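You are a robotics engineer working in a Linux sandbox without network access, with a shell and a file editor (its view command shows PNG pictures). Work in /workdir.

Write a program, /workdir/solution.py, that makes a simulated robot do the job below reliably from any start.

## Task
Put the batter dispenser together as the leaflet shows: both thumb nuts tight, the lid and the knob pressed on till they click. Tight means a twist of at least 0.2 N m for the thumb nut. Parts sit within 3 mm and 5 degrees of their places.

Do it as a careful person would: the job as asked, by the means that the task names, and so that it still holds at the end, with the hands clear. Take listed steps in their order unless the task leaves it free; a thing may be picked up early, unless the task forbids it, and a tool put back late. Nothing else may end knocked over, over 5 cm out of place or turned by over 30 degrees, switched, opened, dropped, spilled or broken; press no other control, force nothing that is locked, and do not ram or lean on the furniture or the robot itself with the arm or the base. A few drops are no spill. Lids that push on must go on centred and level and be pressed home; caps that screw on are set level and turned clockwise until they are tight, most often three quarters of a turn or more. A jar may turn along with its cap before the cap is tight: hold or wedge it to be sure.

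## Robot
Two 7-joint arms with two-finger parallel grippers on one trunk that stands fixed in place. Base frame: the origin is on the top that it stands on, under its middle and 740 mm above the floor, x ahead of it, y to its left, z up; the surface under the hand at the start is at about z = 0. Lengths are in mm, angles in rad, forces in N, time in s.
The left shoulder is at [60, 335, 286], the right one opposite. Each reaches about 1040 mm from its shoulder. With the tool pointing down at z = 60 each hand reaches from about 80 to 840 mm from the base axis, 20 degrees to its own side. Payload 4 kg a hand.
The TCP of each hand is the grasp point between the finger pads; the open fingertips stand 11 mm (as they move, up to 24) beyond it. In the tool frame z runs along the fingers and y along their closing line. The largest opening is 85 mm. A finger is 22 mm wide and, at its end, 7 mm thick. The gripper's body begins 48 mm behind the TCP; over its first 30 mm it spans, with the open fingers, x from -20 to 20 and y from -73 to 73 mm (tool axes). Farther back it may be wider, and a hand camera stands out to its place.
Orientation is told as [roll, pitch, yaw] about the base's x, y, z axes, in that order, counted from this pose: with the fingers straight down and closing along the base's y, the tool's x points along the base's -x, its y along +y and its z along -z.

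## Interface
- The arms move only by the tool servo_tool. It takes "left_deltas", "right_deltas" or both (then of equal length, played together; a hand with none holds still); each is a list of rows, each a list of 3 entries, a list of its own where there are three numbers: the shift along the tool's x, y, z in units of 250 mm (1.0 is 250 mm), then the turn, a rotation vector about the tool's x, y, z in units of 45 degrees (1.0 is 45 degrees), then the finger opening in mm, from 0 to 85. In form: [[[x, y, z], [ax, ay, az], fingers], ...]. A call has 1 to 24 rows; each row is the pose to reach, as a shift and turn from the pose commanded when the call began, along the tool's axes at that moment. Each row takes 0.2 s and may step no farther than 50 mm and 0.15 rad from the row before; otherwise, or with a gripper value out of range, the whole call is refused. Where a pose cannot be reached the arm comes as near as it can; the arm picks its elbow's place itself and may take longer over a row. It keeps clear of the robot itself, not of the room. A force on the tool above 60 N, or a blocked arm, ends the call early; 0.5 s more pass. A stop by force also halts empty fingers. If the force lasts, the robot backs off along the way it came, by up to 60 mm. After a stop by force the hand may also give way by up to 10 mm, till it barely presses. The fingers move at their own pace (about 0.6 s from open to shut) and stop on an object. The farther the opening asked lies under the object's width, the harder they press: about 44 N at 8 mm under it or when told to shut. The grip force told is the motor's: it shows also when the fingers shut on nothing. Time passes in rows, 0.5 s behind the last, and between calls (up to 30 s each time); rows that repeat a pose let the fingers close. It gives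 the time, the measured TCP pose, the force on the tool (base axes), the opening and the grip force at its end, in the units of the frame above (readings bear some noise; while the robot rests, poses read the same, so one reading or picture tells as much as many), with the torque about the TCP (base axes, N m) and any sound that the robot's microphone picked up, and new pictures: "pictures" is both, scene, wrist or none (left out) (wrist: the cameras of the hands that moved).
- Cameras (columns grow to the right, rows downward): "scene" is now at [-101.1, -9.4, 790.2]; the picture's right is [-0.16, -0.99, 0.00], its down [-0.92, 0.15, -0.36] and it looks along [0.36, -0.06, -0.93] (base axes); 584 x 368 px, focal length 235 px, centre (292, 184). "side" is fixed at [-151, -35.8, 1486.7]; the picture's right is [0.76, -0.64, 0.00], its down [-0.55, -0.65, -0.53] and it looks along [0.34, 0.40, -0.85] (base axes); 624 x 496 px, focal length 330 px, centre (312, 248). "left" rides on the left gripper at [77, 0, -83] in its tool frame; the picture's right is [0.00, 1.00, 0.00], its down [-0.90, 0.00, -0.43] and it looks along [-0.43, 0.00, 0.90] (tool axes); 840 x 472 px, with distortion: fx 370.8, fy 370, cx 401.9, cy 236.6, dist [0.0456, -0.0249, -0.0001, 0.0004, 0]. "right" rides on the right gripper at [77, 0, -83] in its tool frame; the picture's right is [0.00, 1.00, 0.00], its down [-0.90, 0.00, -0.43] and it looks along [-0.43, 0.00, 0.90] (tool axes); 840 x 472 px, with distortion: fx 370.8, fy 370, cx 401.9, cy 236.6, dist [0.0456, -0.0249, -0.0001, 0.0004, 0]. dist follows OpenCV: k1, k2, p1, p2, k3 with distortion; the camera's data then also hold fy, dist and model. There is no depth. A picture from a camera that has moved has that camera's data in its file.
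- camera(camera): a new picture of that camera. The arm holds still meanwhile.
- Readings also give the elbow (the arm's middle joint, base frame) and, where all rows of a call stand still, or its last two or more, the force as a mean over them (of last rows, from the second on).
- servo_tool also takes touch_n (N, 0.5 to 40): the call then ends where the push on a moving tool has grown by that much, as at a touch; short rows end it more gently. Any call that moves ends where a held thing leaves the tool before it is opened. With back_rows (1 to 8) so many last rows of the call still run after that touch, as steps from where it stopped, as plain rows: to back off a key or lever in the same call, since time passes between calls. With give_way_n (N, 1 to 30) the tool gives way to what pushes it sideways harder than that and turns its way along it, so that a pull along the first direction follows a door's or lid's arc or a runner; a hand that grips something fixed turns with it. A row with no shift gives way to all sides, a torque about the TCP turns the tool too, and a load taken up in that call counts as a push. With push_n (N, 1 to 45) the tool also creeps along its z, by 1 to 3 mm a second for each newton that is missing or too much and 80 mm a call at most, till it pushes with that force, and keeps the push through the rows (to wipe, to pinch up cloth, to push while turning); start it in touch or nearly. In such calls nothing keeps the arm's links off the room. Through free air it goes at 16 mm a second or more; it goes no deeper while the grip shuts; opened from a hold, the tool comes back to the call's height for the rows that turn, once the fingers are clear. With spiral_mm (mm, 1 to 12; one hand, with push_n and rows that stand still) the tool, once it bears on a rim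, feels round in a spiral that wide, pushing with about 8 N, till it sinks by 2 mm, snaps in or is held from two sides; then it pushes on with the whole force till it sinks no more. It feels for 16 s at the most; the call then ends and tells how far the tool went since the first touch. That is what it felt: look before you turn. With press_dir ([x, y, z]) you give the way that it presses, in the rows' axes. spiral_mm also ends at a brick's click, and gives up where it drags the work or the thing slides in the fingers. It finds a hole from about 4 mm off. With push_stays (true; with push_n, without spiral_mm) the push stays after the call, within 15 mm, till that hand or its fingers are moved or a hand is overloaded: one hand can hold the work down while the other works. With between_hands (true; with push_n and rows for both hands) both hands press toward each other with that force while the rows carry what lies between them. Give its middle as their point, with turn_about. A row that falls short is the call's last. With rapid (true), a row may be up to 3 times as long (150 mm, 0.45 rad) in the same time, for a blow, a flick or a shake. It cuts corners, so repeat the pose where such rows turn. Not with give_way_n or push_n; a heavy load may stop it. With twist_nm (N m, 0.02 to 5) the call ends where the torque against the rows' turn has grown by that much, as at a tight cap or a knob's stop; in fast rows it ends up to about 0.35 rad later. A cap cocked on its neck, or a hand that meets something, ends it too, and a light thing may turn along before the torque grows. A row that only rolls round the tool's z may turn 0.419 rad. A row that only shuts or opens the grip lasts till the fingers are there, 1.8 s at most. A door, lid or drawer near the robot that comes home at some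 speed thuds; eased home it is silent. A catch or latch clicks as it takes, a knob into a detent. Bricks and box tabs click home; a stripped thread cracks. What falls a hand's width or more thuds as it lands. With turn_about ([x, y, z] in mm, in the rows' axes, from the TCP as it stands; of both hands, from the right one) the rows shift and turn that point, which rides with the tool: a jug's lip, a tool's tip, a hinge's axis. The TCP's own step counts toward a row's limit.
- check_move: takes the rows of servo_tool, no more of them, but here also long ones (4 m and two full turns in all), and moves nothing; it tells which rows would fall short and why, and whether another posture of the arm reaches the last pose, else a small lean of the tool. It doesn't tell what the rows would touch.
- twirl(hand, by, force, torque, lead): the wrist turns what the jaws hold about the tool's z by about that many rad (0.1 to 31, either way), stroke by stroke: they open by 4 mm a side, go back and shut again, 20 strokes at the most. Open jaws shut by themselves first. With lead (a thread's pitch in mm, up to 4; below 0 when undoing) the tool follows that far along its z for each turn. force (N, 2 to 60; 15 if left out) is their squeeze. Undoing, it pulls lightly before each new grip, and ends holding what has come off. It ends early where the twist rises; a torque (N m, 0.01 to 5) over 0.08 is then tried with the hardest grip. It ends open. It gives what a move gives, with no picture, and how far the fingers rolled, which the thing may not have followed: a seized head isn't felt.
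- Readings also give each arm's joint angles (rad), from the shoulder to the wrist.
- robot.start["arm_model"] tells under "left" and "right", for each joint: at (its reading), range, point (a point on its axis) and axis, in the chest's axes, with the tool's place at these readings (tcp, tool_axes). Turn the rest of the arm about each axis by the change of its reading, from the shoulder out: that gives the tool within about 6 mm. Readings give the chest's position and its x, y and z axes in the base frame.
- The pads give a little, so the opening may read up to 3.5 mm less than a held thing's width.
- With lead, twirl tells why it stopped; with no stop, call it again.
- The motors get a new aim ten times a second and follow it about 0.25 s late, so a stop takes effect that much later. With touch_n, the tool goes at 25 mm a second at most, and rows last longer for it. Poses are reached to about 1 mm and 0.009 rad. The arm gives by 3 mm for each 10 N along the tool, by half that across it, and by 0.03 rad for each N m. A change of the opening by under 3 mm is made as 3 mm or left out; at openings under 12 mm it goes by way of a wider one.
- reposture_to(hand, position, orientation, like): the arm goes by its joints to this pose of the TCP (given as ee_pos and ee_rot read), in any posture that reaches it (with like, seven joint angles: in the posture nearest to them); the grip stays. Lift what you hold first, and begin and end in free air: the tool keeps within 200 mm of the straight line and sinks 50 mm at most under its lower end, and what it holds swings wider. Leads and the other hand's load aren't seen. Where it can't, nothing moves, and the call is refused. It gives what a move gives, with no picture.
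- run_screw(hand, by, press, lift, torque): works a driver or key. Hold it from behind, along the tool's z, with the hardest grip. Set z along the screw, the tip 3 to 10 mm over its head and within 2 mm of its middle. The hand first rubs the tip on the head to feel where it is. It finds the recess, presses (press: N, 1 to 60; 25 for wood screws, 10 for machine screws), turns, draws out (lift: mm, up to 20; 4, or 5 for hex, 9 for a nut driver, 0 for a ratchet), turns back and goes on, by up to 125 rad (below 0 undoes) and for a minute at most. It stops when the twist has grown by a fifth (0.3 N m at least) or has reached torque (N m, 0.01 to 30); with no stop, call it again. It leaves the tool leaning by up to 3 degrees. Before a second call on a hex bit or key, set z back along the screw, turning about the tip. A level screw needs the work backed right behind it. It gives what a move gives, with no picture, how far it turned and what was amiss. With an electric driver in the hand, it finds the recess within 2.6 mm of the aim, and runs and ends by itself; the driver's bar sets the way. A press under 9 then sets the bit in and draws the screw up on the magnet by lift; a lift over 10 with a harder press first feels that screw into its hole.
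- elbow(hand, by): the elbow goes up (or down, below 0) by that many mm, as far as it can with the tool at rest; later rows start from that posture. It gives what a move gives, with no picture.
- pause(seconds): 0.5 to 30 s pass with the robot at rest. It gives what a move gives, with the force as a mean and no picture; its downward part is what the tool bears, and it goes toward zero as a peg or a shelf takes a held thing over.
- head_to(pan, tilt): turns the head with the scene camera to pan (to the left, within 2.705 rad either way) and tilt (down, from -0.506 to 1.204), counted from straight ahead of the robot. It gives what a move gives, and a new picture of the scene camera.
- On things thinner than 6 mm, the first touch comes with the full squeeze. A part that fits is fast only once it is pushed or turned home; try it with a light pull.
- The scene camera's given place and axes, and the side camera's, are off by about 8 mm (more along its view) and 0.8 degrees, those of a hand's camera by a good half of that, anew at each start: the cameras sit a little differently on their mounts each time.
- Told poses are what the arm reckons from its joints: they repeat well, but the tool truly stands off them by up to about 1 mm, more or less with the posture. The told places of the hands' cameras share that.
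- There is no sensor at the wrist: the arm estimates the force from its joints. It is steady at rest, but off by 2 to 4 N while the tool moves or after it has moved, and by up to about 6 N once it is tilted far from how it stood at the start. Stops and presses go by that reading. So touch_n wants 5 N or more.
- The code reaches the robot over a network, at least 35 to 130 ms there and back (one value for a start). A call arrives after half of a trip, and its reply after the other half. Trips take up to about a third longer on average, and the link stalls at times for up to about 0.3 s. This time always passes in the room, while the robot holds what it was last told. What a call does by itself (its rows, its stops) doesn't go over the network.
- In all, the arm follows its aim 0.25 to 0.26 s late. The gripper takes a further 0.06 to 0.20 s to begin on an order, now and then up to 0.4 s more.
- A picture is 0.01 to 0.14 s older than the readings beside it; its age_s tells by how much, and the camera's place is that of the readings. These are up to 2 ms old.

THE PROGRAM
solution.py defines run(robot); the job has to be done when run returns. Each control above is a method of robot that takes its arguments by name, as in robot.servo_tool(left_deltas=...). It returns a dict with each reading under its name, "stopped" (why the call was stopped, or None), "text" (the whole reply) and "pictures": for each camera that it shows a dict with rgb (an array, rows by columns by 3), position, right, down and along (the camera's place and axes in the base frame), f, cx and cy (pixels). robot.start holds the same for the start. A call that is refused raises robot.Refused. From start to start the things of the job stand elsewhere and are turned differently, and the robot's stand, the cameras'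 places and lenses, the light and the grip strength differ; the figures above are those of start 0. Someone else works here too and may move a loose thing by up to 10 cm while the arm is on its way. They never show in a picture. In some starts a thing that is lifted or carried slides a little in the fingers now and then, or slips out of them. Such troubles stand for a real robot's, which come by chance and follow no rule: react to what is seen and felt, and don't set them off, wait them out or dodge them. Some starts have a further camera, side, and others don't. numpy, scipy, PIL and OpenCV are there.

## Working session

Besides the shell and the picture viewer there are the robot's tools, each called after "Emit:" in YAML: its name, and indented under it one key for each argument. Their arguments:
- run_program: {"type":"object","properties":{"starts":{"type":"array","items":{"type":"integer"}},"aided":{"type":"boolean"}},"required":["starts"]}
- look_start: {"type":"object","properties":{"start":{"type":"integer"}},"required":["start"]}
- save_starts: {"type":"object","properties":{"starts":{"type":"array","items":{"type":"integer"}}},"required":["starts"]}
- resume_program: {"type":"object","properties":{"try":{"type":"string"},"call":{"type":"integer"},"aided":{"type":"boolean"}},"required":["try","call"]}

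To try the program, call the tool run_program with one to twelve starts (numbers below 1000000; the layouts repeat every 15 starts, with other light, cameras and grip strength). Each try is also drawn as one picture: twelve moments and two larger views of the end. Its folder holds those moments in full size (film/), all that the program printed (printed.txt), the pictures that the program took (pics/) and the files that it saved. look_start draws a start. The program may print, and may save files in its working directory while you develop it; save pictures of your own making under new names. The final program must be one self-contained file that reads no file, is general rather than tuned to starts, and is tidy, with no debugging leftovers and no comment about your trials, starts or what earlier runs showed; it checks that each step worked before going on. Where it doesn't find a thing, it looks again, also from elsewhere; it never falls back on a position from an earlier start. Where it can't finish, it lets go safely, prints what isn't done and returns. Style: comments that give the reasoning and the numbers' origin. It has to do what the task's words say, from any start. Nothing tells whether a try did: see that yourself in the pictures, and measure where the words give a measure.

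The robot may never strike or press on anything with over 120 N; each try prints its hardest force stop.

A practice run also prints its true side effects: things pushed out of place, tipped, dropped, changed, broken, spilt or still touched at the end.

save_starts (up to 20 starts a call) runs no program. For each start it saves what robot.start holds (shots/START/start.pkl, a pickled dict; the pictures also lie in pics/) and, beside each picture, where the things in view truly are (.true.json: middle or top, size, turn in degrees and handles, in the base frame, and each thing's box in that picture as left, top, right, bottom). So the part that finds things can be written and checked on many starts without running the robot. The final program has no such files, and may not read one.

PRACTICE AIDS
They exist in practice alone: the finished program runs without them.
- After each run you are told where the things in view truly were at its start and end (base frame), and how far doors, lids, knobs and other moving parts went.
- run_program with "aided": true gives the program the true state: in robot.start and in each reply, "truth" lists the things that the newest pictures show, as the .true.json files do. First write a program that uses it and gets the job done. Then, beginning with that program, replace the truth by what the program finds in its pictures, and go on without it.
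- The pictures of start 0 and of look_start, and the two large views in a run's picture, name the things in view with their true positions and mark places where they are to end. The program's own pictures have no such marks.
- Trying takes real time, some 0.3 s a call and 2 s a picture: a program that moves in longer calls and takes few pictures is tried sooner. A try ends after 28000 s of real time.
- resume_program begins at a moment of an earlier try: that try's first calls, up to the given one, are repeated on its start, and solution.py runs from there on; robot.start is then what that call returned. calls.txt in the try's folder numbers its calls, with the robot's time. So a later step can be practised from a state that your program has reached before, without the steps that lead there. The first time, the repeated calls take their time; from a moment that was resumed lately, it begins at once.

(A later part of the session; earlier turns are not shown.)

```bash
cd /workdir && ls && ls src dev && wc -l src/*.py && cat src/00_head.py src/10_solids.py src/15_shapes.py
```

```text
dev
pics
runs
shots
solution.py
src
start0
dev:
base0.py
base1.py
build.sh
crop.py
d.sh
dry.py
dry.sh
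exp.py
exp1.py
exp2.py
exp3.py
exp4.py
exp5.py
exp6.py
exp7.py
exprun.py
kin.py
layouts.py
lib.py
main.py
meas.py
mont.py
pr.sh
rec.py
resume.py
show.py
sub.py
survey.py
x1.py
x2.py
zoom.py

src:
00_head.py
10_solids.py
15_shapes.py
20_arm.py
30_view.py
35_fit.py
40_find.py
45_plan.py
50_bench.py
55_hands.py
60_job.py
70_run.py
  103 src/00_head.py
  160 src/10_solids.py
   69 src/15_shapes.py
  161 src/20_arm.py
  135 src/30_view.py
  152 src/35_fit.py
  177 src/40_find.py
  165 src/45_plan.py
  194 src/50_bench.py
  241 src/55_hands.py
  297 src/60_job.py
   14 src/70_run.py
 1868 total
from contextlib import suppress
from copy import copy
from functools import lru_cache
from itertools import product
from typing import NamedTuple

import cv2
import numpy as np
from scipy.spatial.transform import Rotation

UP = np.array([0.0, 0.0, 1.0])


# ---------------------------------------------------------------- poses

def wrap(angle, period=2 * np.pi):
    """The angle brought into half a period either side of zero."""
    return (angle + period / 2) % period - period / 2


def turn(rotvec):
    return Rotation.from_rotvec(rotvec).as_matrix()


def rotvec_of(matrix):
    return Rotation.from_matrix(matrix).as_rotvec()


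def about_y(angle):
    c, s = np.cos(angle), np.sin(angle)
    return np.array([[c, 0, s], [0, 1, 0], [-s, 0, c]])


def about_z(angle):
    c, s = np.cos(angle), np.sin(angle)
    return np.array([[c, -s, 0], [s, c, 0], [0, 0, 1]])


def unit(vectors):
    return vectors / (np.linalg.norm(vectors, axis=-1, keepdims=True) + 1e-12)


def heading(vector):
    return float(np.arctan2(vector[1], vector[0]))


def level(angle):
    """The level unit vector with this heading."""
    return np.array([np.cos(angle), np.sin(angle), 0.0])


def apart(a, b):
    """The distance of two poses as seen from above."""
    return float(np.hypot(*(a.p - b.p)[:2]))


class Pose:
    """A place p and axes R (as columns) in some frame."""

    def __init__(self, p=(0, 0, 0), R=np.eye(3)):
        self.p, self.R = np.array(p, float), np.array(R, float)

    def __mul__(self, other):
        return Pose(self.R @ other.p + self.p, self.R @ other.R)

    def inverse(self):
        return Pose(-self.R.T @ self.p, self.R.T)

    def outer(self, points):
        return np.asarray(points) @ self.R.T + self.p

    def inner(self, points):
        return (np.asarray(points) - self.p) @ self.R

    def shifted(self, shift):
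        return Pose(self.p + shift, self.R)

    def raised(self, height):
        return self.shifted(UP * height)

    def turned(self, rotvec, about=None):
        about = self.p if about is None else about
        return Pose(turn(rotvec) @ (self.p - about) + about, turn(rotvec) @ self.R)

    @property
    def yaw(self):
        """Heading of the x axis, read off y so that it also holds for a tool that leans."""
        return heading(self.R[:, 1]) - np.pi / 2

    @property
    def tilt(self):
        return float(np.arccos(np.clip(self.R[2, 2], -1, 1)))


def at(x=0.0, y=0.0, z=0.0, yaw=0.0):
    return Pose((x, y, z), about_z(yaw))


def toward(start, end):
    """The pose at start whose z axis points at end."""
    axis = unit(np.subtract(end, start))
    across = np.cross(UP, axis)
    return Pose(start, turn(unit(across) * np.arccos(axis[2])))


# ---------------------------------------------------------------- shapes

def box_distance(*excess):
    """Signed distance from a box, given how far a point lies beyond each pair of faces."""
    outside = np.sqrt(sum(np.maximum(e, 0) ** 2 for e in excess))
    return outside + np.minimum(np.maximum.reduce(excess), 0)


def grid_of(*axes):
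    """All combinations of the values, one to a row."""
    return np.stack(np.meshgrid(*axes, indexing="ij"), -1).reshape(-1, len(axes))


def line_samples(a, b, spacing):
    """Points along a line, each with the line's direction."""
    count = max(1, int(np.linalg.norm(b - a) / spacing))
    shares = (np.arange(count)[:, None] + 0.5) / count
    return np.hstack([a + shares * (b - a), np.tile(unit(b - a), (count, 1))])


def circle_samples(radius, z, spacing):
    angle = np.linspace(0, 2 * np.pi, max(12, int(2 * np.pi * radius / spacing)), endpoint=False)
    c, s, zero = np.cos(angle), np.sin(angle), np.zeros_like(angle)
    return np.c_[radius * c, radius * s, z + zero, -s, c, zero]


class Round:
    """A cylinder or cone along z. radius and bore are one number or a (bottom, top) pair."""

    def __init__(self, radius, z0, z1, bore=0.0, place=Pose()):
        self.radius, self.bore = np.broadcast_to(radius, 2), np.broadcast_to(bore, 2)
        self.z, self.place = (z0, z1), place

    def distance(self, points):
        x, y, z = np.moveaxis(points, -1, 0)
        rho = np.hypot(x, y)
        radial = rho - np.interp(z, self.z, self.radius)
        if self.bore.any():
            radial = np.maximum(radial, np.interp(z, self.z, self.bore) - rho)
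        return box_distance(radial, np.maximum(self.z[0] - z, z - self.z[1]))

    def edges(self, eye, spacing):
        found = [circle_samples(r, z, spacing)
                 for radii in (self.radius, self.bore) for r, z in zip(radii, self.z) if r > 0]
        # The outline of the mantle lies where the line of sight grazes it.
        slope = (self.radius[1] - self.radius[0]) / (self.z[1] - self.z[0])
        graze = (self.radius[0] + slope * (eye[2] - self.z[0])) / (np.hypot(*eye[:2]) + 1e-6)
        for side in (-1, 1) if abs(graze) < 1 else ():
            out = level(heading(eye) + side * np.arccos(graze))
            ends = [out * r + UP * z for r, z in zip(self.radius, self.z)]
            found.append(line_samples(*ends, spacing))
        return found

    def corners(self):
        return np.vstack([circle_samples(r, z, 8)[:, :3] for r, z in zip(self.radius, self.z)])

    def skin(self, spacing):
        heights = np.linspace(*self.z, int((self.z[1] - self.z[0]) / spacing) + 2)
        return np.vstack([circle_samples(np.interp(z, self.z, self.radius), z, spacing)[:, :3]
                          for z in heights])


class Box:
    """A box about the z axis; with a wall it is a frame, open above and below."""

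    def __init__(self, length, width, z0, z1, wall=0.0, place=Pose()):
        self.half, self.middle = np.array([length, width, z1 - z0]) / 2, UP * (z0 + z1) / 2
        self.wall, self.place = wall, place

    def distance(self, points):
        x, y, z = np.moveaxis(np.abs(points - self.middle) - self.half, -1, 0)
        if self.wall:
            return np.maximum(box_distance(x, y, z), -np.maximum(x, y) - self.wall)
        return box_distance(x, y, z)

    def edges(self, eye, spacing):
        top, foot = np.split(self.corners(), 2)
        loops = [top, foot]
        if self.wall:
            loops.append(top - np.sign(top) * (self.wall, self.wall, 0))
        found = [line_samples(loop[i - 1], loop[i], spacing) for loop in loops for i in range(4)]
        return found + [line_samples(a, b, spacing) for a, b in zip(foot, top)]

    def corners(self):
        signs = [(x, y, z) for z in (1, -1) for x, y in ((1, 1), (-1, 1), (-1, -1), (1, -1))]
        return self.middle + signs * self.half

    def skin(self, spacing):
        signs = grid_of(*[np.linspace(-1, 1, int(2 * half / spacing) + 2) for half in self.half])
        return self.middle + signs[np.abs(signs).max(1) == 1] * self.half


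class Shape:
    """The solids that make up one thing, and holes (radius, place) of which the rim counts."""

    def __init__(self, *solids, holes=()):
        self.solids, self.holes = solids, holes
        self.corners = np.vstack([solid.place.outer(solid.corners()) for solid in solids])
        self.middle = (self.corners.min(0) + self.corners.max(0)) / 2
        self.radius = np.linalg.norm(self.corners - self.middle, axis=1).max()

    def distance(self, points):
        return np.minimum.reduce([s.distance(s.place.inner(points)) for s in self.solids])

    @lru_cache(maxsize=64)
    def skin(self, spacing):
        """Points all over the outside, at most spacing apart."""
        return np.vstack([solid.place.outer(solid.skin(spacing)) for solid in self.solids])

    def edges(self, eye, spacing):
        """Points on the edges seen from eye, hidden or not, and the edges' directions."""
        found = [(s.place, np.vstack(s.edges(s.place.inner(eye), spacing))) for s in self.solids]
        found += [(place, circle_samples(radius, 0, spacing)) for radius, place in self.holes]
        return (np.vstack([place.outer(rows[:, :3]) for place, rows in found]),
                np.vstack([rows[:, 3:] @ place.R.T for place, rows in found]))


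def joined(things):
    """The things as one shape, in the frame of the first."""
    solids = []
    for thing in things:
        for solid in map(copy, thing.shape.solids):
            solid.place = things[0].pose.inverse() * thing.pose * solid.place
            solids.append(solid)
    return Shape(*solids)


class Thing:
    """A shape at a pose."""

    def __init__(self, name, pose=None, shape=None):
        self.name, self.pose, self.shape = name, pose, shape or SHAPES[name]
        self.loose = not shape and name != "leaflet"  # small, and not yet built in

    @property
    def middle(self):
        return self.pose.outer(self.shape.middle)

    @property
    def top(self):
        return self.pose.outer(self.shape.corners)[:, 2].max()

    def distance(self, points):
        return self.shape.distance(self.pose.inner(points))

    def placed(self, pose):
        """A like thing at another pose."""
        twin = copy(self)
        twin.pose = pose
        return twin

    @property
    def bottom(self):
        return self.pose.outer(self.shape.corners)[:, 2].min()

    def nudge(self, step):
        """Shift by the first three numbers and turn about the middle by the last three."""
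        self.pose = self.pose.turned(step[3:], self.middle).shifted(step[:3])


# All sizes are in mm, measured by fitting edges in close pictures and by closing the fingers
# on the parts. Each shape stands as it sits in the dispenser, with z = 0 at its bottom.
STUD_X = 82.0
SHAPES = {
    "stand": Shape(
        Box(208.6, 128, 0, 15.7), Box(118, 65, 15.7, 18.5, wall=2),
        *[Round(radius, z0, z1, place=at(x)) for x in (-STUD_X, STUD_X)
          for radius, z0, z1 in ((8.8, 15.7, 78), (3.2, 78, 94.6))]),
    "tray": Shape(Box(109, 57, 0, 18, wall=2.1), Box(106, 54, 0.5, 4)),
    "grid": Shape(Box(100, 48, 0, 14),
                  *[Box(13.5, 18.5, 14, 28, place=at(x)) for x in (-43, 43)]),
    "bridge": Shape(Box(200, 54, 0, 8),
                    holes=[(16, at(z=8)), (4.2, at(-STUD_X, z=8)), (4.2, at(STUD_X, z=8))]),
    "nut": Shape(Round(12.15, 5.5, 18, bore=4.2), Round(8.1, 0, 5.5, bore=4.2)),
    "nozzle": Shape(Round((6, 15), 0, 18), Round(15, 18, 26), Round(24, 26, 36),
                    Round(14, 36, 54), Round((14, 12.3), 54, 60), holes=[(9.4, at(z=60))]),
    "ring": Shape(Round(21, 0, 8, bore=14.4)),
    "hopper": Shape(Round((43, 44.1), 45.6, 100, bore=39.3),
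                    Round((20, 39.3), 18, 50, bore=(14.8, 35)),
                    Round((21, 43), 18, 45.6, bore=(19, 39)), Round(21, 0, 18, bore=14.8)),
    "strainer": Shape(Round(38.75, 0, 4), Round(9.6, 4, 28), holes=[(6.5, at(z=28))]),
    "rod": Shape(Round(3.5, 0, 140), Round((3.5, 2.2), 140, 144), Round(8, 78, 81.3)),
    "spring": Shape(Round(7.1, 0, 32, bore=5.8)),
    "lid": Shape(Round(38.7, 0, 7.2), Round(45.55, 7.2, 11), Round(15, 11, 33),
                 holes=[(3.95, at(z=33))]),
    "knob": Shape(Round(8.75, 0, 16), Round(13.85, 16, 25), Round((13.85, 11), 25, 28)),
    "block": Shape(Box(140, 60, 0, 30), holes=[(19, at(-35, z=30))]),
    "rest": Shape(Box(120, 14, 0, 14), *[Box(14, 72, 0, 14, place=at(x)) for x in (-50, 50)]),
    "leaflet": Shape(Box(420, 4, 0, 305, place=toward((0, -94, 0), (0, 58, 264))),
                     Box(420, 193, 0, 3)),
}

# The robot's own parts that stand on the table: the head's mast and both arms' columns.
TRUNK = Shape(
    Round(50, 0, 85), Box(175, 70, 85, 120, place=at(-15)),
    Round(18, 0, 700, place=toward((0, 0, 100), (-110, 0, 790))),
    *[Round(50, 0, 335, place=at(60, y)) for y in (-330, 330)])


def finger_reach(gap):
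    """How far the fingertips stand beyond the TCP: 11 mm open, 24 mm shut, on a 57 mm link."""
    return min(24.0, np.sqrt(57.05 ** 2 - (gap / 2 - 5) ** 2) - 32)


@lru_cache(maxsize=None)
def finger_shape(gap):
    """Both fingers with their links, in the tool's frame."""
    tip, solids = finger_reach(gap), []

    def link(side, width, thick, *ends):
        start, end = np.array([(0, side * y, z) for y, z in ends])
        return Box(width, thick, 0, np.linalg.norm(end - start), place=toward(start, end))

    for side in (-1, 1):
        pad, knuckle = gap / 2, (gap / 2 + 24, tip - 52)
        solids += [link(side, 22, 7, (pad + 3.5, tip - 37.5), (pad + 3.5, tip)),
                   link(side, 22, 14, (pad + 7, tip - 50), (pad + 7, tip - 19)),
                   link(side, 27, 15, (knuckle[0] + 4, tip - 56), (pad + 8, tip - 33)),
                   link(side, 39, 12, (13, -77), (pad + 9, tip - 42)),
                   link(side, 27, 16, (56 + gap / 12, -66 - gap / 4), knuckle)]
    return Shape(*solids)


# The rest of the hand up to the wrist, in the tool's frame: palm, flange, camera and fittings.
HAND_BODY = Shape(
    Box(60, 90, -100, -62), Round(47, -340, -95), Box(55, 46, -120, -70, place=at(82)),
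    Box(40, 46, -135, -85, place=at(-55)), Box(45, 95, -185, -140, place=at(62)))
```

```bash
cd /workdir && cat src/20_arm.py src/30_view.py
```

```text
# ---------------------------------------------------------------- one arm

class Trouble(Exception):
    """A step went otherwise than planned; the job looks afresh and tries it again."""


class Stuck(Exception):
    """The job can't go on."""


class Slipped(Trouble):
    """The part is no longer between the fingers."""


FINGERS_DOWN = np.diag([-1.0, 1.0, -1.0])

# Link lengths and the shoulder's place, from robot.start["arm_model"] at zero angles.
UPPER_ARM, FOREARM, HAND = 420.8, 314.3, 309.5
SHOULDER = np.array([60.0, 330.0, 285.8])
# Its joint ranges, less about 0.15 rad so that straight moves have room left.
JOINT_LOW = np.array([-2.9, -2.05, -2.9, 0.3, -2.9, -1.9, -2.85])
JOINT_HIGH = np.array([2.9, 2.05, 2.9, 2.4, 2.9, 1.9, 2.85])


def tool_axes(yaw, lean=0.0):
    """Fingers down with the camera facing along yaw; lean swings them to the camera's side."""
    return about_z(yaw) @ about_y(lean) @ FINGERS_DOWN


class Arm:
    """One arm: its last readings, its kinematics and its moves."""

    def __init__(self, robot, side):
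        self.robot, self.side = robot, side
        self.mirror = 1 if side == "left" else -1
        self.shoulder = SHOULDER * (1, self.mirror, 1)
        self.mount = np.zeros(6)  # how far the camera sits off its told place: shift and turn
        self.load = self.carry = None  # the thing that it holds, and its pose in the tool's frame
        self.clicked = False  # whether a click has been heard since this was last cleared
        self.read(robot.start)
        self.asked = min(85.0, self.gap)

    def read(self, reply):
        told = lambda name: np.array(reply[f"{self.side}_{name}"], float)
        axes = Rotation.from_euler("xyz", told("ee_rot")).as_matrix() @ FINGERS_DOWN
        self.tool = Pose(told("ee_pos"), axes)
        self.joints, self.force = told("joint angles"), told("contact_force")
        self.gap, self.squeeze = float(told("finger_gap")), float(told("grip_force"))
        self.text, self.stopped = reply["text"], reply["stopped"]
        self.clicked |= any(f"heard: {sound}" in self.text for sound in ("snap", "click"))
        if self.load:
            self.load.pose = self.tool * self.carry
            if "left the tool" in self.text or self.gap < 1 or self.squeeze < 0.6:
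                raise Slipped("it left the fingers")
        return reply

    def hold(self, thing):
        """Note that the thing, as it stands now, rides with the tool."""
        self.load, self.carry = thing, self.tool.inverse() * thing.pose

    def tool_for(self, pose):
        """The tool's pose that puts the load at this pose."""
        return pose * self.carry.inverse()

    def station(self, swing, radius, height, lean=0.0):
        """A tool pose round the shoulder, with swing counted toward the arm's own side."""
        way = swing * self.mirror
        return Pose(self.shoulder * (1, 1, 0) + level(way) * radius + UP * height,
                    tool_axes(way + np.pi, lean))

    def posture(self, tool):
        """Joint angles for this tool pose with the elbow straight up, or None if out of reach."""
        wrist = tool.p - HAND * tool.R[:, 2] - self.shoulder
        cosine = (wrist @ wrist - UPPER_ARM ** 2 - FOREARM ** 2) / (2 * UPPER_ARM * FOREARM)
        if abs(cosine) > 1:
            return None
        elbow, swing = np.arccos(cosine), heading(wrist)
        lift = (np.arctan2(np.hypot(*wrist[:2]), wrist[2])
                - np.arctan2(FOREARM * np.sin(elbow), UPPER_ARM + FOREARM * cosine))
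        rest = (about_z(swing) @ about_y(lift + elbow)).T @ tool.R @ about_z(np.pi)
        roll = wrap(heading(rest[:, 2]), np.pi)
        rest = about_z(-roll) @ rest
        bend, twist = np.arctan2(rest[0, 2], rest[2, 2]), np.arctan2(rest[1, 0], rest[1, 1])
        m = self.mirror
        joints = np.array([-m * swing, lift, 0, elbow, m * roll, bend, m * twist])
        return joints if ((joints > JOINT_LOW) & (joints < JOINT_HIGH)).all() else None

    def links(self, joints):
        """The elbow, the wrist and the tool's pose at these joint angles."""
        q, m = joints, self.mirror
        axes = about_z(-m * q[0]) @ about_y(q[1])
        elbow = self.shoulder + UPPER_ARM * axes[:, 2]
        axes = axes @ about_z(m * q[2]) @ about_y(q[3])
        wrist = elbow + FOREARM * axes[:, 2]
        axes = axes @ about_z(m * q[4]) @ about_y(q[5]) @ about_z(m * q[6] + np.pi)
        return elbow, wrist, Pose(wrist + HAND * axes[:, 2], axes)

    def swing_to(self, joints):
        """Go by the joints, which keeps the elbow up and the wrist off its stops."""
        tool = self.links(joints)[2]
        angles = Rotation.from_matrix(tool.R @ FINGERS_DOWN).as_euler("xyz")
        try:
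            self.read(self.robot.reposture_to(
                hand=self.side, position=tool.p.tolist(), orientation=angles.tolist(),
                like=joints.tolist()))
        except self.robot.Refused as refusal:
            raise Trouble(f"the {self.side} arm finds no way: {refusal}")
        if np.linalg.norm(self.tool.p - tool.p) > 10:
            raise Trouble(f"the {self.side} arm was stopped on its way")

    def follow(self, stops):
        """Swing from stop to stop; widely in pieces, as each has to keep near its straight line."""
        for start, end in zip([self.joints] + stops, stops):
            for joints in np.linspace(start, end, int(abs(end[0] - start[0]) / 1.2) + 2)[1:]:
                if np.abs(joints - self.joints).max() > 0.03:
                    self.swing_to(joints)

    def play(self, poses, **options):
        """Run through the poses. Rows count from the measured pose, so errors don't add up."""
        back = self.tool.inverse()
        steps = [back * pose for pose in poses]
        rows = [[(step.p / 250).tolist(), (rotvec_of(step.R) / (np.pi / 4)).tolist(), self.asked]
                for step in steps]
        return self.read(self.robot.servo_tool(**{f"{self.side}_deltas": rows}, **options))

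    def line_to(self, tool, step=30.0, rest=0, **options):
        """Go straight, step mm a row, and rest for so many rows. Returns the last reply."""
        while True:
            shift, spin = tool.p - self.tool.p, rotvec_of(tool.R @ self.tool.R.T)
            count = int(max(np.linalg.norm(shift) / step, np.linalg.norm(spin) / 0.12)) + 1
            shares = np.minimum(np.arange(1, count + rest + 1) / count, 1)[:24]
            reply = self.play([self.tool.turned(spin * k).shifted(shift * k) for k in shares],
                              **options)
            if "out of reach" in self.text:
                raise Trouble(f"the {self.side} arm fell short")
            if self.stopped or count + rest <= 24:
                return reply

    def settle_at(self, tool, within=0.25, **options):
        """Go to the pose and take out the millimetre by which a move misses."""
        for _ in range(4):
            spin = rotvec_of(tool.R @ self.tool.R.T)
            if max(np.linalg.norm(self.tool.p - tool.p), 50 * np.linalg.norm(spin)) < within:
                return
            if self.line_to(tool, **options)["stopped"]:
                raise Trouble(f"the {self.side} arm met something")

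    def jaws(self, gap):
        if gap != self.asked:
            self.asked = float(gap)
            self.play([self.tool])

    def view_from(self, tool):
        """Go straight to the pose and take a picture. It is up to 0.14 s older than the readings,
        so the arm rests first."""
        reply = self.line_to(tool, rest=1, pictures="wrist")
        if self.stopped:
            raise Trouble(f"the {self.side} arm met something")
        return View(reply["pictures"][self.side], self)


# ---------------------------------------------------------------- pictures

# The hand camera's place and its right, down and along axes in the tool's frame, as told.
CAMERA = Pose((77, 0, -83), np.array([[0, 1, 0], [-0.9031, 0, -0.4294], [-0.4294, 0, 0.9031]]).T)


def ramp(value, low, high):
    """0 at low, 1 at high, in either order."""
    return np.clip((value - low) / (high - low), 0, 1)


def colour_layers(rgb):
    """For each colour class, how well each pixel fits it (0 to 1).

    Colours count against the table's, which is the bluest large area in a picture. That takes
    out the camera's cast and exposure, and a shadow on the table still reads as table.
    """
    red, green, blue = np.moveaxis(np.log(cv2.GaussianBlur(rgb, (0, 0), 0.9) + 6), -1, 0)
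    cool, sky, light = green - red, blue - green, (red + green + blue) / 3
    blueness = (cool + sky)[(cool - sky < 0.25) & (light > 4.0)]
    mode = np.percentile(blueness, 97)
    for _ in range(5):
        mode = np.median(blueness[np.abs(blueness - mode) < 0.07])
    table = (np.abs(cool + sky - mode) < 0.05) & (cool - sky < 0.25) & (light > 4.0)
    cool, sky, light = (layer - np.median(layer[table]) for layer in (cool, sky, light))
    plain = ramp(cool, -0.45, -0.33) * ramp(cool, 0.25, 0.15) * ramp(sky, -0.4, -0.28)
    table = ramp(cool + sky, -0.17, -0.08) * ramp(cool, 0.25, 0.15) * ramp(light, -1.1, -0.8)
    return {
        "table": table,
        "teal": ramp(cool - sky, 0.15, 0.3) * ramp(cool, 0.05, 0.2),
        "red": ramp(cool - sky, -0.25, -0.5) * ramp(cool, -0.4, -0.6),
        "wood": ramp(sky, -0.25, -0.4) * ramp(cool - sky, -0.4, -0.25),
        "black": plain * (1 - table) * ramp(light, -0.15, -0.45),
        "white": plain * (1 - table) * ramp(light, -0.45, -0.1),
        "grey": plain * (1 - table),
    }


def in_sight(eye, points, things):
    """Which points these things don't hide from the eye."""
    shown, rays, steps = np.ones(len(points), bool), unit(eye - points), np.linspace(1, 8, 60)
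    for thing in things:
        miss = np.linalg.norm(np.cross(thing.middle - points, rays), axis=1)
        test = np.flatnonzero(shown & (miss < thing.shape.radius))
        if len(test):
            # Walk along each line of sight; longer steps need a wider berth, or thin walls
            # would be stepped over.
            walk = points[test, None] + rays[test, None] * np.cumsum(steps)[:, None]
            inside = thing.distance(walk) < np.maximum(steps / 2 - 1.5, -0.05)
            shown[test[inside.any(1)]] = False
    return shown


class View:
    """A picture, freed of lens distortion, with the pose of its camera."""

    def __init__(self, picture, arm=None):
        axes = np.array([picture["right"], picture["down"], picture["along"]]).T
        self.told = Pose(picture["position"], Rotation.from_matrix(axes).as_matrix())
        self.lens = np.array([[picture["f"], 0, picture["cx"]],
                              [0, picture.get("fy", picture["f"]), picture["cy"]], [0, 0, 1]])
        self.size = picture["rgb"].shape[1::-1]
        source = cv2.initUndistortRectifyMap(
            self.lens, np.array(picture.get("dist", np.zeros(5)), float), None, self.lens,
            self.size, cv2.CV_32FC1)
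        rgb = cv2.remap(picture["rgb"], *source, cv2.INTER_CUBIC,
                        borderMode=cv2.BORDER_REPLICATE).astype(np.float32)
        self.layers = colour_layers(rgb)
        # The root evens out the grain between dark and bright areas.
        self.tone = cv2.GaussianBlur(np.sqrt(rgb + 8), (0, 0), 0.7)
        self.grain = np.median(np.linalg.norm(np.diff(self.tone, axis=1), axis=2))
        free = cv2.remap(np.ones(self.size[::-1], np.uint8), *source, cv2.INTER_NEAREST)
        self.arm, self.mount = arm, arm.mount if arm else np.zeros(6)
        if arm:
            # The told place of a hand camera is steadiest when taken from the TCP's reading.
            self.tool = Pose(arm.tool.p, self.told.R @ CAMERA.R.T)
            self.told = self.tool * CAMERA
            self.blank_shape(free, finger_shape(round(arm.gap)), self.tool)
        # Till the mount is known, the fingers may show 20 pixels from where they are expected.
        margin = 4 if self.mount.any() or not arm else 20
        self.free = cv2.erode(free, None, iterations=margin).astype(np.float32)
        self.free[:4] = self.free[-4:] = self.free[:, :4] = self.free[:, -4:] = 0
        self.unhidden = self.free.copy()
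        self.blank_shape(self.unhidden, TRUNK, Pose())
        self.riders = [copy(arm.load)] if arm and arm.load else []
        for rider in self.riders:
            self.blank_shape(self.unhidden, rider.shape, rider.pose)

    def blank(self, mask, corners):
        """Clear the mask where the hull of these corners stands in the picture."""
        # Lines between the corners stand in for those that lie behind the camera.
        points = np.vstack([np.linspace(corners, np.roll(corners, by, 0), 12).reshape(-1, 3)
                            for by in (1, len(corners) // 2)])
        pixels = self.project(points[self.camera.inner(points)[:, 2] > 10])
        if len(pixels) > 2:
            cv2.fillConvexPoly(mask, cv2.convexHull(pixels.astype(np.int32)), 0)

    def blank_shape(self, mask, shape, pose):
        for solid in shape.solids:
            self.blank(mask, (pose * solid.place).outer(solid.corners()))

    @lru_cache(maxsize=64)
    def coarser(self, factor):
        """The view with pixels that many times as wide, for fitting edges."""
        if factor < 2:
            return self
        twin = copy(self)
        twin.lens = self.lens / [[factor], [factor], [1]]
        twin.tone = cv2.GaussianBlur(self.tone, (0, 0), 0.8 * factor)[::factor, ::factor].copy()
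        twin.free = self.free[::factor, ::factor].copy()
        return twin

    @property
    def camera(self):
        return self.told * Pose(self.mount[:3], turn(self.mount[3:]))

    def project(self, points):
        seen = self.camera.inner(points) @ self.lens.T
        return seen[..., :2] / np.maximum(seen[..., 2:], 1.0)

    def sample(self, image, pixels):
        """The image's values at the pixels, zero outside it."""
        if not pixels.size:
            return np.zeros(pixels.shape[:-1] + image.shape[2:])
        rows = pixels.reshape(len(pixels), -1, 2).astype(np.float32)
        values = cv2.remap(image, rows, None, cv2.INTER_LINEAR)
        return values.reshape(pixels.shape[:-1] + image.shape[2:])

    def shows(self, points, things):
        """Which points the picture takes in, unhidden by these things."""
        shown = self.sample(self.free, self.project(points)) > 0.5
        shown[shown] = in_sight(self.camera.p, points[shown], things)
        return shown
```

```bash
cd /workdir && cat src/35_fit.py src/40_find.py; cat /tmp/t2.py
```

```text
# ---------------------------------------------------------------- fitting shapes to pictures

class Edges:
    """The edge points of a thing that one view shows, and where the picture has them."""

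    def __init__(self, view, thing, others):
        eye = thing.pose.inner(view.camera.p)
        distance = np.linalg.norm(eye - thing.shape.middle)
        if thing.name == "spring":
            # Its coils merge into an outline only where a pixel spans over a millimetre.
            view = view.coarser(round(COARSE * view.lens[0, 0] / distance))
        self.pixel = distance / view.lens[0, 0]
        points, ways = thing.shape.edges(eye, max(4 * self.pixel, thing.shape.radius / 40))
        shown = in_sight(view.camera.p, thing.pose.outer(points), [thing])
        whole = shown.sum()
        others = others + [rider for rider in view.riders if rider.name != thing.name]
        shown[shown] = view.shows(thing.pose.outer(points[shown]), others)
        self.view, self.thing, self.points, self.ways = view, thing, points[shown], ways[shown]
        self.share = shown.sum() / max(whole, 1) if shown.sum() >= 8 else 0.0

    def lay_out(self):
        """Project the points, and note by how many pixels each moves across its edge per mm
        and per rad of the thing, and of the camera on its mount."""
        view, pose, camera = self.view, self.thing.pose, self.view.camera
        points = pose.outer(self.points)
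        self.pixels = view.project(points)
        self.along = unit(view.project(points + 0.1 * self.ways @ pose.R.T) - self.pixels)
        self.normal = self.along[:, ::-1] * (-1, 1)
        shift = np.stack([((view.project(points + 0.1 * axis) - self.pixels) * self.normal).sum(1)
                          for axis in np.eye(3)], 1) / 0.1
        self.by_thing = np.c_[shift, np.cross(points - self.thing.middle, shift)]
        self.by_mount = -np.c_[shift @ camera.R, np.cross(points - camera.p, shift) @ camera.R]

    def slopes(self, reach):
        """The picture's slope across each edge, in half pixels from -reach to reach."""
        offsets = np.arange(-2 * reach - 1, 2 * reach + 2) / 2
        line = self.pixels[:, None] + self.normal[:, None] * offsets[:, None]
        tone = sum(self.view.sample(self.view.tone, line + k * self.along[:, None])
                   for k in (-1.5, 0, 1.5)) / 3
        free = self.view.sample(self.view.free, line[:, 1:-1])
        return np.linalg.norm(tone[:, 2:] - tone[:, :-2], axis=2) * free

    def peaks(self, reach):
        """For each point, how far off its edge lies (pixels), and how much that counts."""
        self.lay_out()
        slopes = self.slopes(reach + 1)
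        left, here, right = slopes[:, :-2], slopes[:, 1:-1], slopes[:, 2:]
        offsets = np.arange(-2 * reach - 1, 2 * reach + 2) / 2
        merit = here * (here >= right) * (here > left) * np.exp(-0.5 * (offsets / reach) ** 2)
        best = np.arange(len(merit)), merit.argmax(1)
        left, here, right = left[best], here[best], right[best]
        miss = offsets[best[1]] + 0.25 * (left - right) / np.minimum(left - 2 * here + right, -1e-6)
        miss = np.where(merit[best] > 0, miss, reach)
        sharp = ramp(here - 1.5 * self.view.grain, 0, 0.5) * (merit[best] > 0)
        return miss, sharp / (1 + (1.5 * miss / reach) ** 2) ** 2

    def support(self):
        """The share of the points that lie on an edge of the picture."""
        return float(self.peaks(2)[1].mean())


# Steps spread evenly over six dimensions, for the rough search of a fit.
TRIALS = np.vstack([np.zeros(6), np.random.default_rng(0).uniform(-1, 1, (1200, 6))])

# The errors of neighbouring edge points go together, so a whole view counts only as much as
# 25 points that are each good to half a pixel.
VIEW_WEIGHT = 25 / 0.5 ** 2


def fit(thing, views, others, spread, frame=None):
    """Move the thing onto its edges in the views; return the support that it finds (0 to 1).

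    spread tells how far it may be off: three shifts (mm) along the axes of frame and three turns
    (rad) about them. Without a frame these are the base's axes through the thing's middle.
    """
    frame = frame or Pose(thing.middle)
    lever = np.cross(frame.R.T, thing.middle - frame.p).T
    basis = np.block([[frame.R, lever], [np.zeros((3, 3)), frame.R]]) * spread
    moved = np.zeros(6)

    def sightings():
        return [e for e in (Edges(view, thing, others) for view in views) if e.share > 0.1]

    edges = sightings()
    for scale in (1.0, 0.5, 0.2) if edges else ():
        merit = 0
        for e in edges:
            e.lay_out()
            moves = (scale * TRIALS) @ (e.by_thing @ basis).T
            reach = int(min(np.abs(moves).max(), 60)) + 2
            sharp = np.sqrt(ramp(e.slopes(reach) - e.view.grain, 0, 2)).astype(np.float32)
            sharp = cv2.GaussianBlur(sharp, (0, 1), 0.5 + reach / 6)
            columns = np.rint(2 * (moves + reach)).astype(int).clip(0, 4 * reach)
            merit = merit + e.share * sharp[np.arange(len(sharp)), columns].mean(1)
        step = scale * TRIALS[np.argmax(merit * (1 - 0.02 * scale * (TRIALS ** 2).sum(1)))]
        thing.nudge(basis @ step)
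        moved += step
    edges = sightings()
    for reach in (3, 2, 2, 2) if edges else ():
        normal, pull = np.eye(6), -moved
        for e in edges:
            miss, weight = e.peaks(reach)
            rows, weight = e.by_thing @ basis, weight * VIEW_WEIGHT * e.share / len(weight)
            normal, pull = normal + rows.T * weight @ rows, pull + rows.T @ (weight * miss)
        step = np.linalg.solve(normal, pull)
        thing.nudge(basis @ step)
        moved += step
    if not edges:
        return 0.0
    return float(np.average([e.support() for e in edges], weights=[e.share for e in edges]))


def fit_either(thing, views, others, likely, possible, frame=None):
    """Fit within the likely spread, or within the possible one where that gives a clearly other
    pose with clearly more support: more freedom always finds a little more."""
    twin = copy(thing)
    support = fit(thing, views, others, likely, frame)
    rival = fit(twin, views, others, possible, frame)
    corners = thing.shape.corners
    change = np.linalg.norm(twin.pose.outer(corners) - thing.pose.outer(corners), axis=1).max()
    if rival > support + 0.08 and (change > 2 or support < 0.4):
        thing.pose, support = twin.pose, rival
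    return support


def calibrate(arms, things, views, others, reaches):
    """Adjust the cameras' mounts and the things' places on the table until all views agree."""
    size = 6 * len(arms) + 3 * len(things)
    # The mounts are told to within about 5 mm and half a degree.
    prior = np.r_[np.tile([5.0] * 3 + [0.01] * 3, len(arms)), np.tile([10, 10, 0.1], len(things))]
    for count, reach in enumerate(reaches):
        if count % 3 == 0:
            edges = [Edges(view, thing, [t for t in others if t is not thing])
                     for view in views if view.arm in arms for thing in things]
        normal, pull = np.diag(prior ** -2.0), np.zeros(size)
        pull[:6 * len(arms)] = -np.concatenate([arm.mount for arm in arms])
        pull /= prior ** 2
        for e in (e for e in edges if e.share > 0.4):
            miss, weight = e.peaks(reach)
            rows, weight = np.zeros((len(miss), size)), weight * VIEW_WEIGHT * e.share / len(miss)
            first = 6 * arms.index(e.view.arm)
            rows[:, first:first + 6] = e.by_mount
            first = 6 * len(arms) + 3 * things.index(e.thing)
            rows[:, first:first + 3] = e.by_thing[:, [0, 1, 5]]
            normal, pull = normal + rows.T * weight @ rows, pull + rows.T @ (weight * miss)
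        step = np.linalg.solve(normal, pull)
        for arm, change in zip(arms, step[:6 * len(arms)].reshape(-1, 6)):
            arm.mount += change
        for thing, (x, y, yaw) in zip(things, step[6 * len(arms):].reshape(-1, 3)):
            thing.nudge(np.array([x, y, 0, 0, 0, yaw]))


# ---------------------------------------------------------------- finding things on the table

COLOURS = {
    "stand": "grey", "tray": "black", "grid": "white", "bridge": "grey", "nut": "black",
    "nozzle": "teal", "ring": "red", "hopper": "grey", "strainer": "white", "rod": "grey",
    "spring": "grey", "lid": "teal", "knob": "black", "block": "wood", "leaflet": "grey"}
SURE = 0.42  # true fits find a support of 0.5 to 0.9, false ones mostly far less
OBLONG = ("stand", "tray", "grid", "bridge", "block", "rest", "leaflet")


def is_round(name, pose):
    """Whether turning the thing about the vertical leaves it looking the same."""
    return name not in OBLONG and abs(pose.R[2, 2]) > 0.98


def rests_of(name):
    """The ways in which the part can lie on a level top: on any side of its outline, seen
    along x, over which its middle of mass stands."""
    shape, rests = SHAPES[name], []
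    mass = shape.skin(3).mean(0)[1:]
    outline = cv2.convexHull(shape.corners[:, 1:].astype(np.float32))[:, 0].astype(float)
    for start, end in zip(outline, np.roll(outline, -1, 0)):
        length, way = np.linalg.norm(end - start), unit(end - start)
        if way[1] > -0.01 and length > 6 and -3 < (mass - start) @ way < length + 3:
            pose = Pose(R=turn((-heading(way), 0, 0)))
            rests.append(pose.raised(-pose.outer(shape.corners)[:, 2].min()))
    return sorted(rests, key=lambda rest: rest.tilt)[:1 if name == "ring" else None]


def disc(centre, radius):
    """A round area, as a polygon."""
    return centre[:2] + circle_samples(radius, 0, radius / 3)[:, :2]


def inside(area, points):
    """How far each point lies inside the polygon."""
    outline = area.astype(np.float32)
    return np.array([cv2.pointPolygonTest(outline, (float(p[0]), float(p[1])), True)
                     for p in points])


class Chart:
    """A grid of square cells over an area, onto which pictures are thrown."""

    def __init__(self, area, border, cell):
        self.corner, self.cell = area.min(0) - border, cell
        self.size = tuple(((area.max(0) + border - self.corner) / cell).astype(int).tolist())

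    def mask(self, area):
        outline = ((area - self.corner) / self.cell).astype(np.int32)
        return cv2.fillConvexPoly(np.zeros(self.size[::-1], np.float32), outline, 1)

    def colour(self, views, masks, colour, height):
        """The colour at this height, as the mean of the views that show each cell."""
        total, count = np.zeros((2, *self.size[::-1]), np.float32)
        for view, mask in zip(views, masks):
            camera = view.camera
            plane = np.c_[(self.cell, 0, 0), (0, self.cell, 0),
                          np.r_[self.corner, height] - camera.p]
            seen, value = (cv2.warpPerspective(image, view.lens @ camera.R.T @ plane, self.size,
                                               flags=cv2.INTER_LINEAR | cv2.WARP_INVERSE_MAP)
                           for image in (mask, view.layers[colour]))
            total, count = total + seen * value, count + seen
        return total / np.maximum(count, 0.5)


def table_outline(view):
    """The table top as a polygon: the rectangle round the large patches of its colour."""
    chart = Chart(disc(np.array([300.0, 0]), 1100), 0, 10)
    top = (chart.colour([view], [view.unhidden], "table", 0) > 0.5).astype(np.uint8)
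    _, labels, stats, _ = cv2.connectedComponentsWithStats(cv2.erode(top, None))
    sizes = stats[1:, cv2.CC_STAT_AREA]
    if not len(sizes):
        raise Trouble("the table isn't in view")
    cells = np.argwhere(np.isin(labels, 1 + np.flatnonzero(sizes > 0.05 * sizes.max())))
    return chart.corner + chart.cell * cv2.boxPoints(cv2.minAreaRect(cells[:, ::-1].astype(np.int32)))


def open_ground(view, table, things):
    """The mask of what the view shows of the table, apart from the things already known."""
    mask = np.ones_like(view.unhidden)
    view.blank(mask, np.vstack([np.c_[table, np.full(len(table), z)] for z in (0, 30)]))
    mask = view.unhidden * (1 - mask)
    # The outline is rough; the picture itself tells where the table ends.
    top = cv2.erode((view.layers["table"] * mask > 0.5).astype(np.uint8), None, iterations=2)
    if top.any():
        mask *= cv2.fillConvexPoly(np.zeros_like(mask), cv2.convexHull(cv2.findNonZero(top)), 1)
    for thing in things:
        view.blank_shape(mask, thing.shape, thing.pose)
    return cv2.erode(mask, None, iterations=2)


def candidates(thing, rest, views, masks, area, count):
    """Where in area the thing, lying as rest says, best covers its own colour.

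    Each comes with its merit: the colour's mean inside the outline less that just outside.
    """
    name, shape = thing.name, thing.shape
    chart = Chart(area, shape.radius, max(2.0, shape.radius / 30))
    # From above, the outline is that of the widest section.
    rest = rest.shifted(-rest.outer(shape.middle) * (1, 1, 0))
    corners = rest.outer(shape.corners)
    wide = np.hypot(*corners[:, :2].T)
    colour = chart.colour(views, masks, COLOURS[name], corners[wide > 0.97 * wide.max(), 2].max())
    half = int(wide.max() / chart.cell) + 7
    yaws = [0.0] if is_round(name, rest) else np.linspace(0, np.pi, 30, endpoint=False)
    merits = []
    for yaw in yaws:
        body = np.zeros((2 * half + 1,) * 2, np.float32)
        for solid in shape.solids:
            outline = (at(yaw=yaw) * rest * solid.place).outer(solid.corners())[:, :2]
            outline = np.rint(outline / chart.cell + half).astype(np.int32)
            cv2.fillConvexPoly(body, cv2.convexHull(outline), 1)
        halo = cv2.dilate(body, None, iterations=5) - cv2.dilate(body, None)
        merits.append(cv2.filter2D(colour, -1, body / body.sum() - halo / halo.sum()))
    best, found = np.max(merits, 0) * chart.mask(area), []
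    while len(found) < count and best.max() > 0.1:
        row, column = np.unravel_index(best.argmax(), best.shape)
        yaw = yaws[np.argmax([merit[row, column] for merit in merits])]
        x, y = chart.corner + chart.cell * np.array([column, row])
        # An outline doesn't tell a thing's two ends apart, unless they are alike.
        ends = (0, np.pi) if name in ("block", "leaflet") or rest.tilt > 0.2 else (0,)
        found += [(float(best.max()), at(x, y, 0, yaw + end) * rest) for end in ends]
        cv2.circle(best, (int(column), int(row)), int(max(15, wide.max() / 2) / chart.cell), 0, -1)
    return found


def judge(thing, views, others, reach):
    """Fit the thing in the views that show it best, each by itself; return the mean support."""
    sightings = sorted((Edges(view, thing, others) for view in views),
                       key=lambda e: -e.share ** 2 / e.pixel)
    spin = 0 if is_round(thing.name, thing.pose) else 0.1
    twins, supports = [], []
    for e in sightings[:3]:
        if e.share > 0.3:
            twins.append(copy(thing))
            supports.append(fit(twins[-1], [e.view], others, (reach, reach, 0, 0, 0, spin)))
    if not twins:
        return 0.0
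    spin = np.mean([rotvec_of(twin.pose.R @ thing.pose.R.T) for twin in twins], 0)
    thing.nudge(np.r_[np.mean([twin.middle for twin in twins], 0) - thing.middle, spin])
    return float(np.mean(supports))


def overlap(thing, others):
    """How deep the thing would stand in any of the others."""
    points = thing.pose.outer(thing.shape.skin(6))
    return max([0.0] + [-other.distance(points).min() for other in others
                        if np.linalg.norm(other.middle - thing.middle)
                        < other.shape.radius + thing.shape.radius])


def find(sought, rests, views, table, area, others, floor=None):
    """Where in area the sought thing may lie, as (how sure from 0 to 1, thing), the surest first.

    floor is the one of the others on which it is looked for, if not on the table.
    """
    masks = [open_ground(view, table, [t for t in others if t is not floor]) for view in views]
    found = []
    for rest in rests:
        for merit, pose in candidates(sought, rest, views, masks, area, 8):
            thing = sought.placed(pose)
            support = judge(thing, views, others, max(8, thing.shape.radius / 9))
            if overlap(thing, others) < 6:
                found.append((support * ramp(merit, 0, 0.3), thing))
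    return surest_first(found)


def surest_first(found):
    return sorted(found, key=lambda entry: -entry[0])


def if_sure(found):
    """The surest of the finds, if it is sure enough."""
    return next((thing for sure, thing in surest_first(found) if sure >= SURE), None)
src=open('/tmp/t.py').read().split("for mode in")[0]; exec(src)
def coarser(self,factor):
    if hasattr(self,'is_c'): return self
    factor=max(factor,1)
    twin=copy(self); twin.lens=self.lens/[[factor],[factor],[1]]; twin.is_c=1
    b=G*np.log(self.tone[...,2]/self.tone[...,0]); g=self.tone.mean(2)
    tex=cv2.GaussianBlur(np.abs(g-cv2.GaussianBlur(g,(0,0),factor)),(0,0),.3*factor)
    twin.tone=cv2.GaussianBlur(np.dstack([b,W*g,X*np.sqrt(tex)]),(0,0),S_*factor)[::factor,::factor].copy(); twin.free=self.free[::factor,::factor].copy()
    twin.grain=np.median(np.linalg.norm(np.diff(twin.tone,axis=1),axis=2))
    return twin
View.coarser=coarser
cases=[cases[k] for k in (0,2,3,4,6,7)]
L=log('032_start103'); cases+=[case('032_start103',[e['n'] for e in L if a<e['n']<=b]) for a,b in((521,523),(539,553),(709,722))]
for r in('031_start12','031_start4'):
    L=log(r); n=[e['n'] for e in L if e['tag']=='close spring']
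    if n: cases.append(case(r,n))
print([(c[0][-1].entry['n'],c[3]['tilt']) for c in cases])
for COARSE,G,W,X,S_,sh in[(c,g,w,x,.6,Shape(Round(r,0.3,31.7))) for c in(1.3,) for r in (6.5,7) for g,w,x in((20,0,0),(20,.5,0),(20,1,0),(20,0,5),(10,.5,5),(0,0,8))]:
    SHAPES['spring']=sh; out=[]
    for V,O,S,t,st in cases:
        c=np.array(t['centre']); lying=45<t['tilt']<135
        F=find(Thing('spring'),rests_of('spring')[:2],V,np.array(st['table']),disc(c,25),O)
        R=[f for f in F if (f[1].pose.tilt>1)==lying]; Wr=[f for f in F if (f[1].pose.tilt>1)!=lying]
        out.append('%2d/%2d e%.1f'%(100*R[0][0],100*Wr[0][0] if Wr else 0,np.hypot(*(R[0][1].middle-c)[:2])) if R else 'none')
    print(round(sh.corners[:,0].max(),1),G,W,X,' | '.join(out),flush=True)
```

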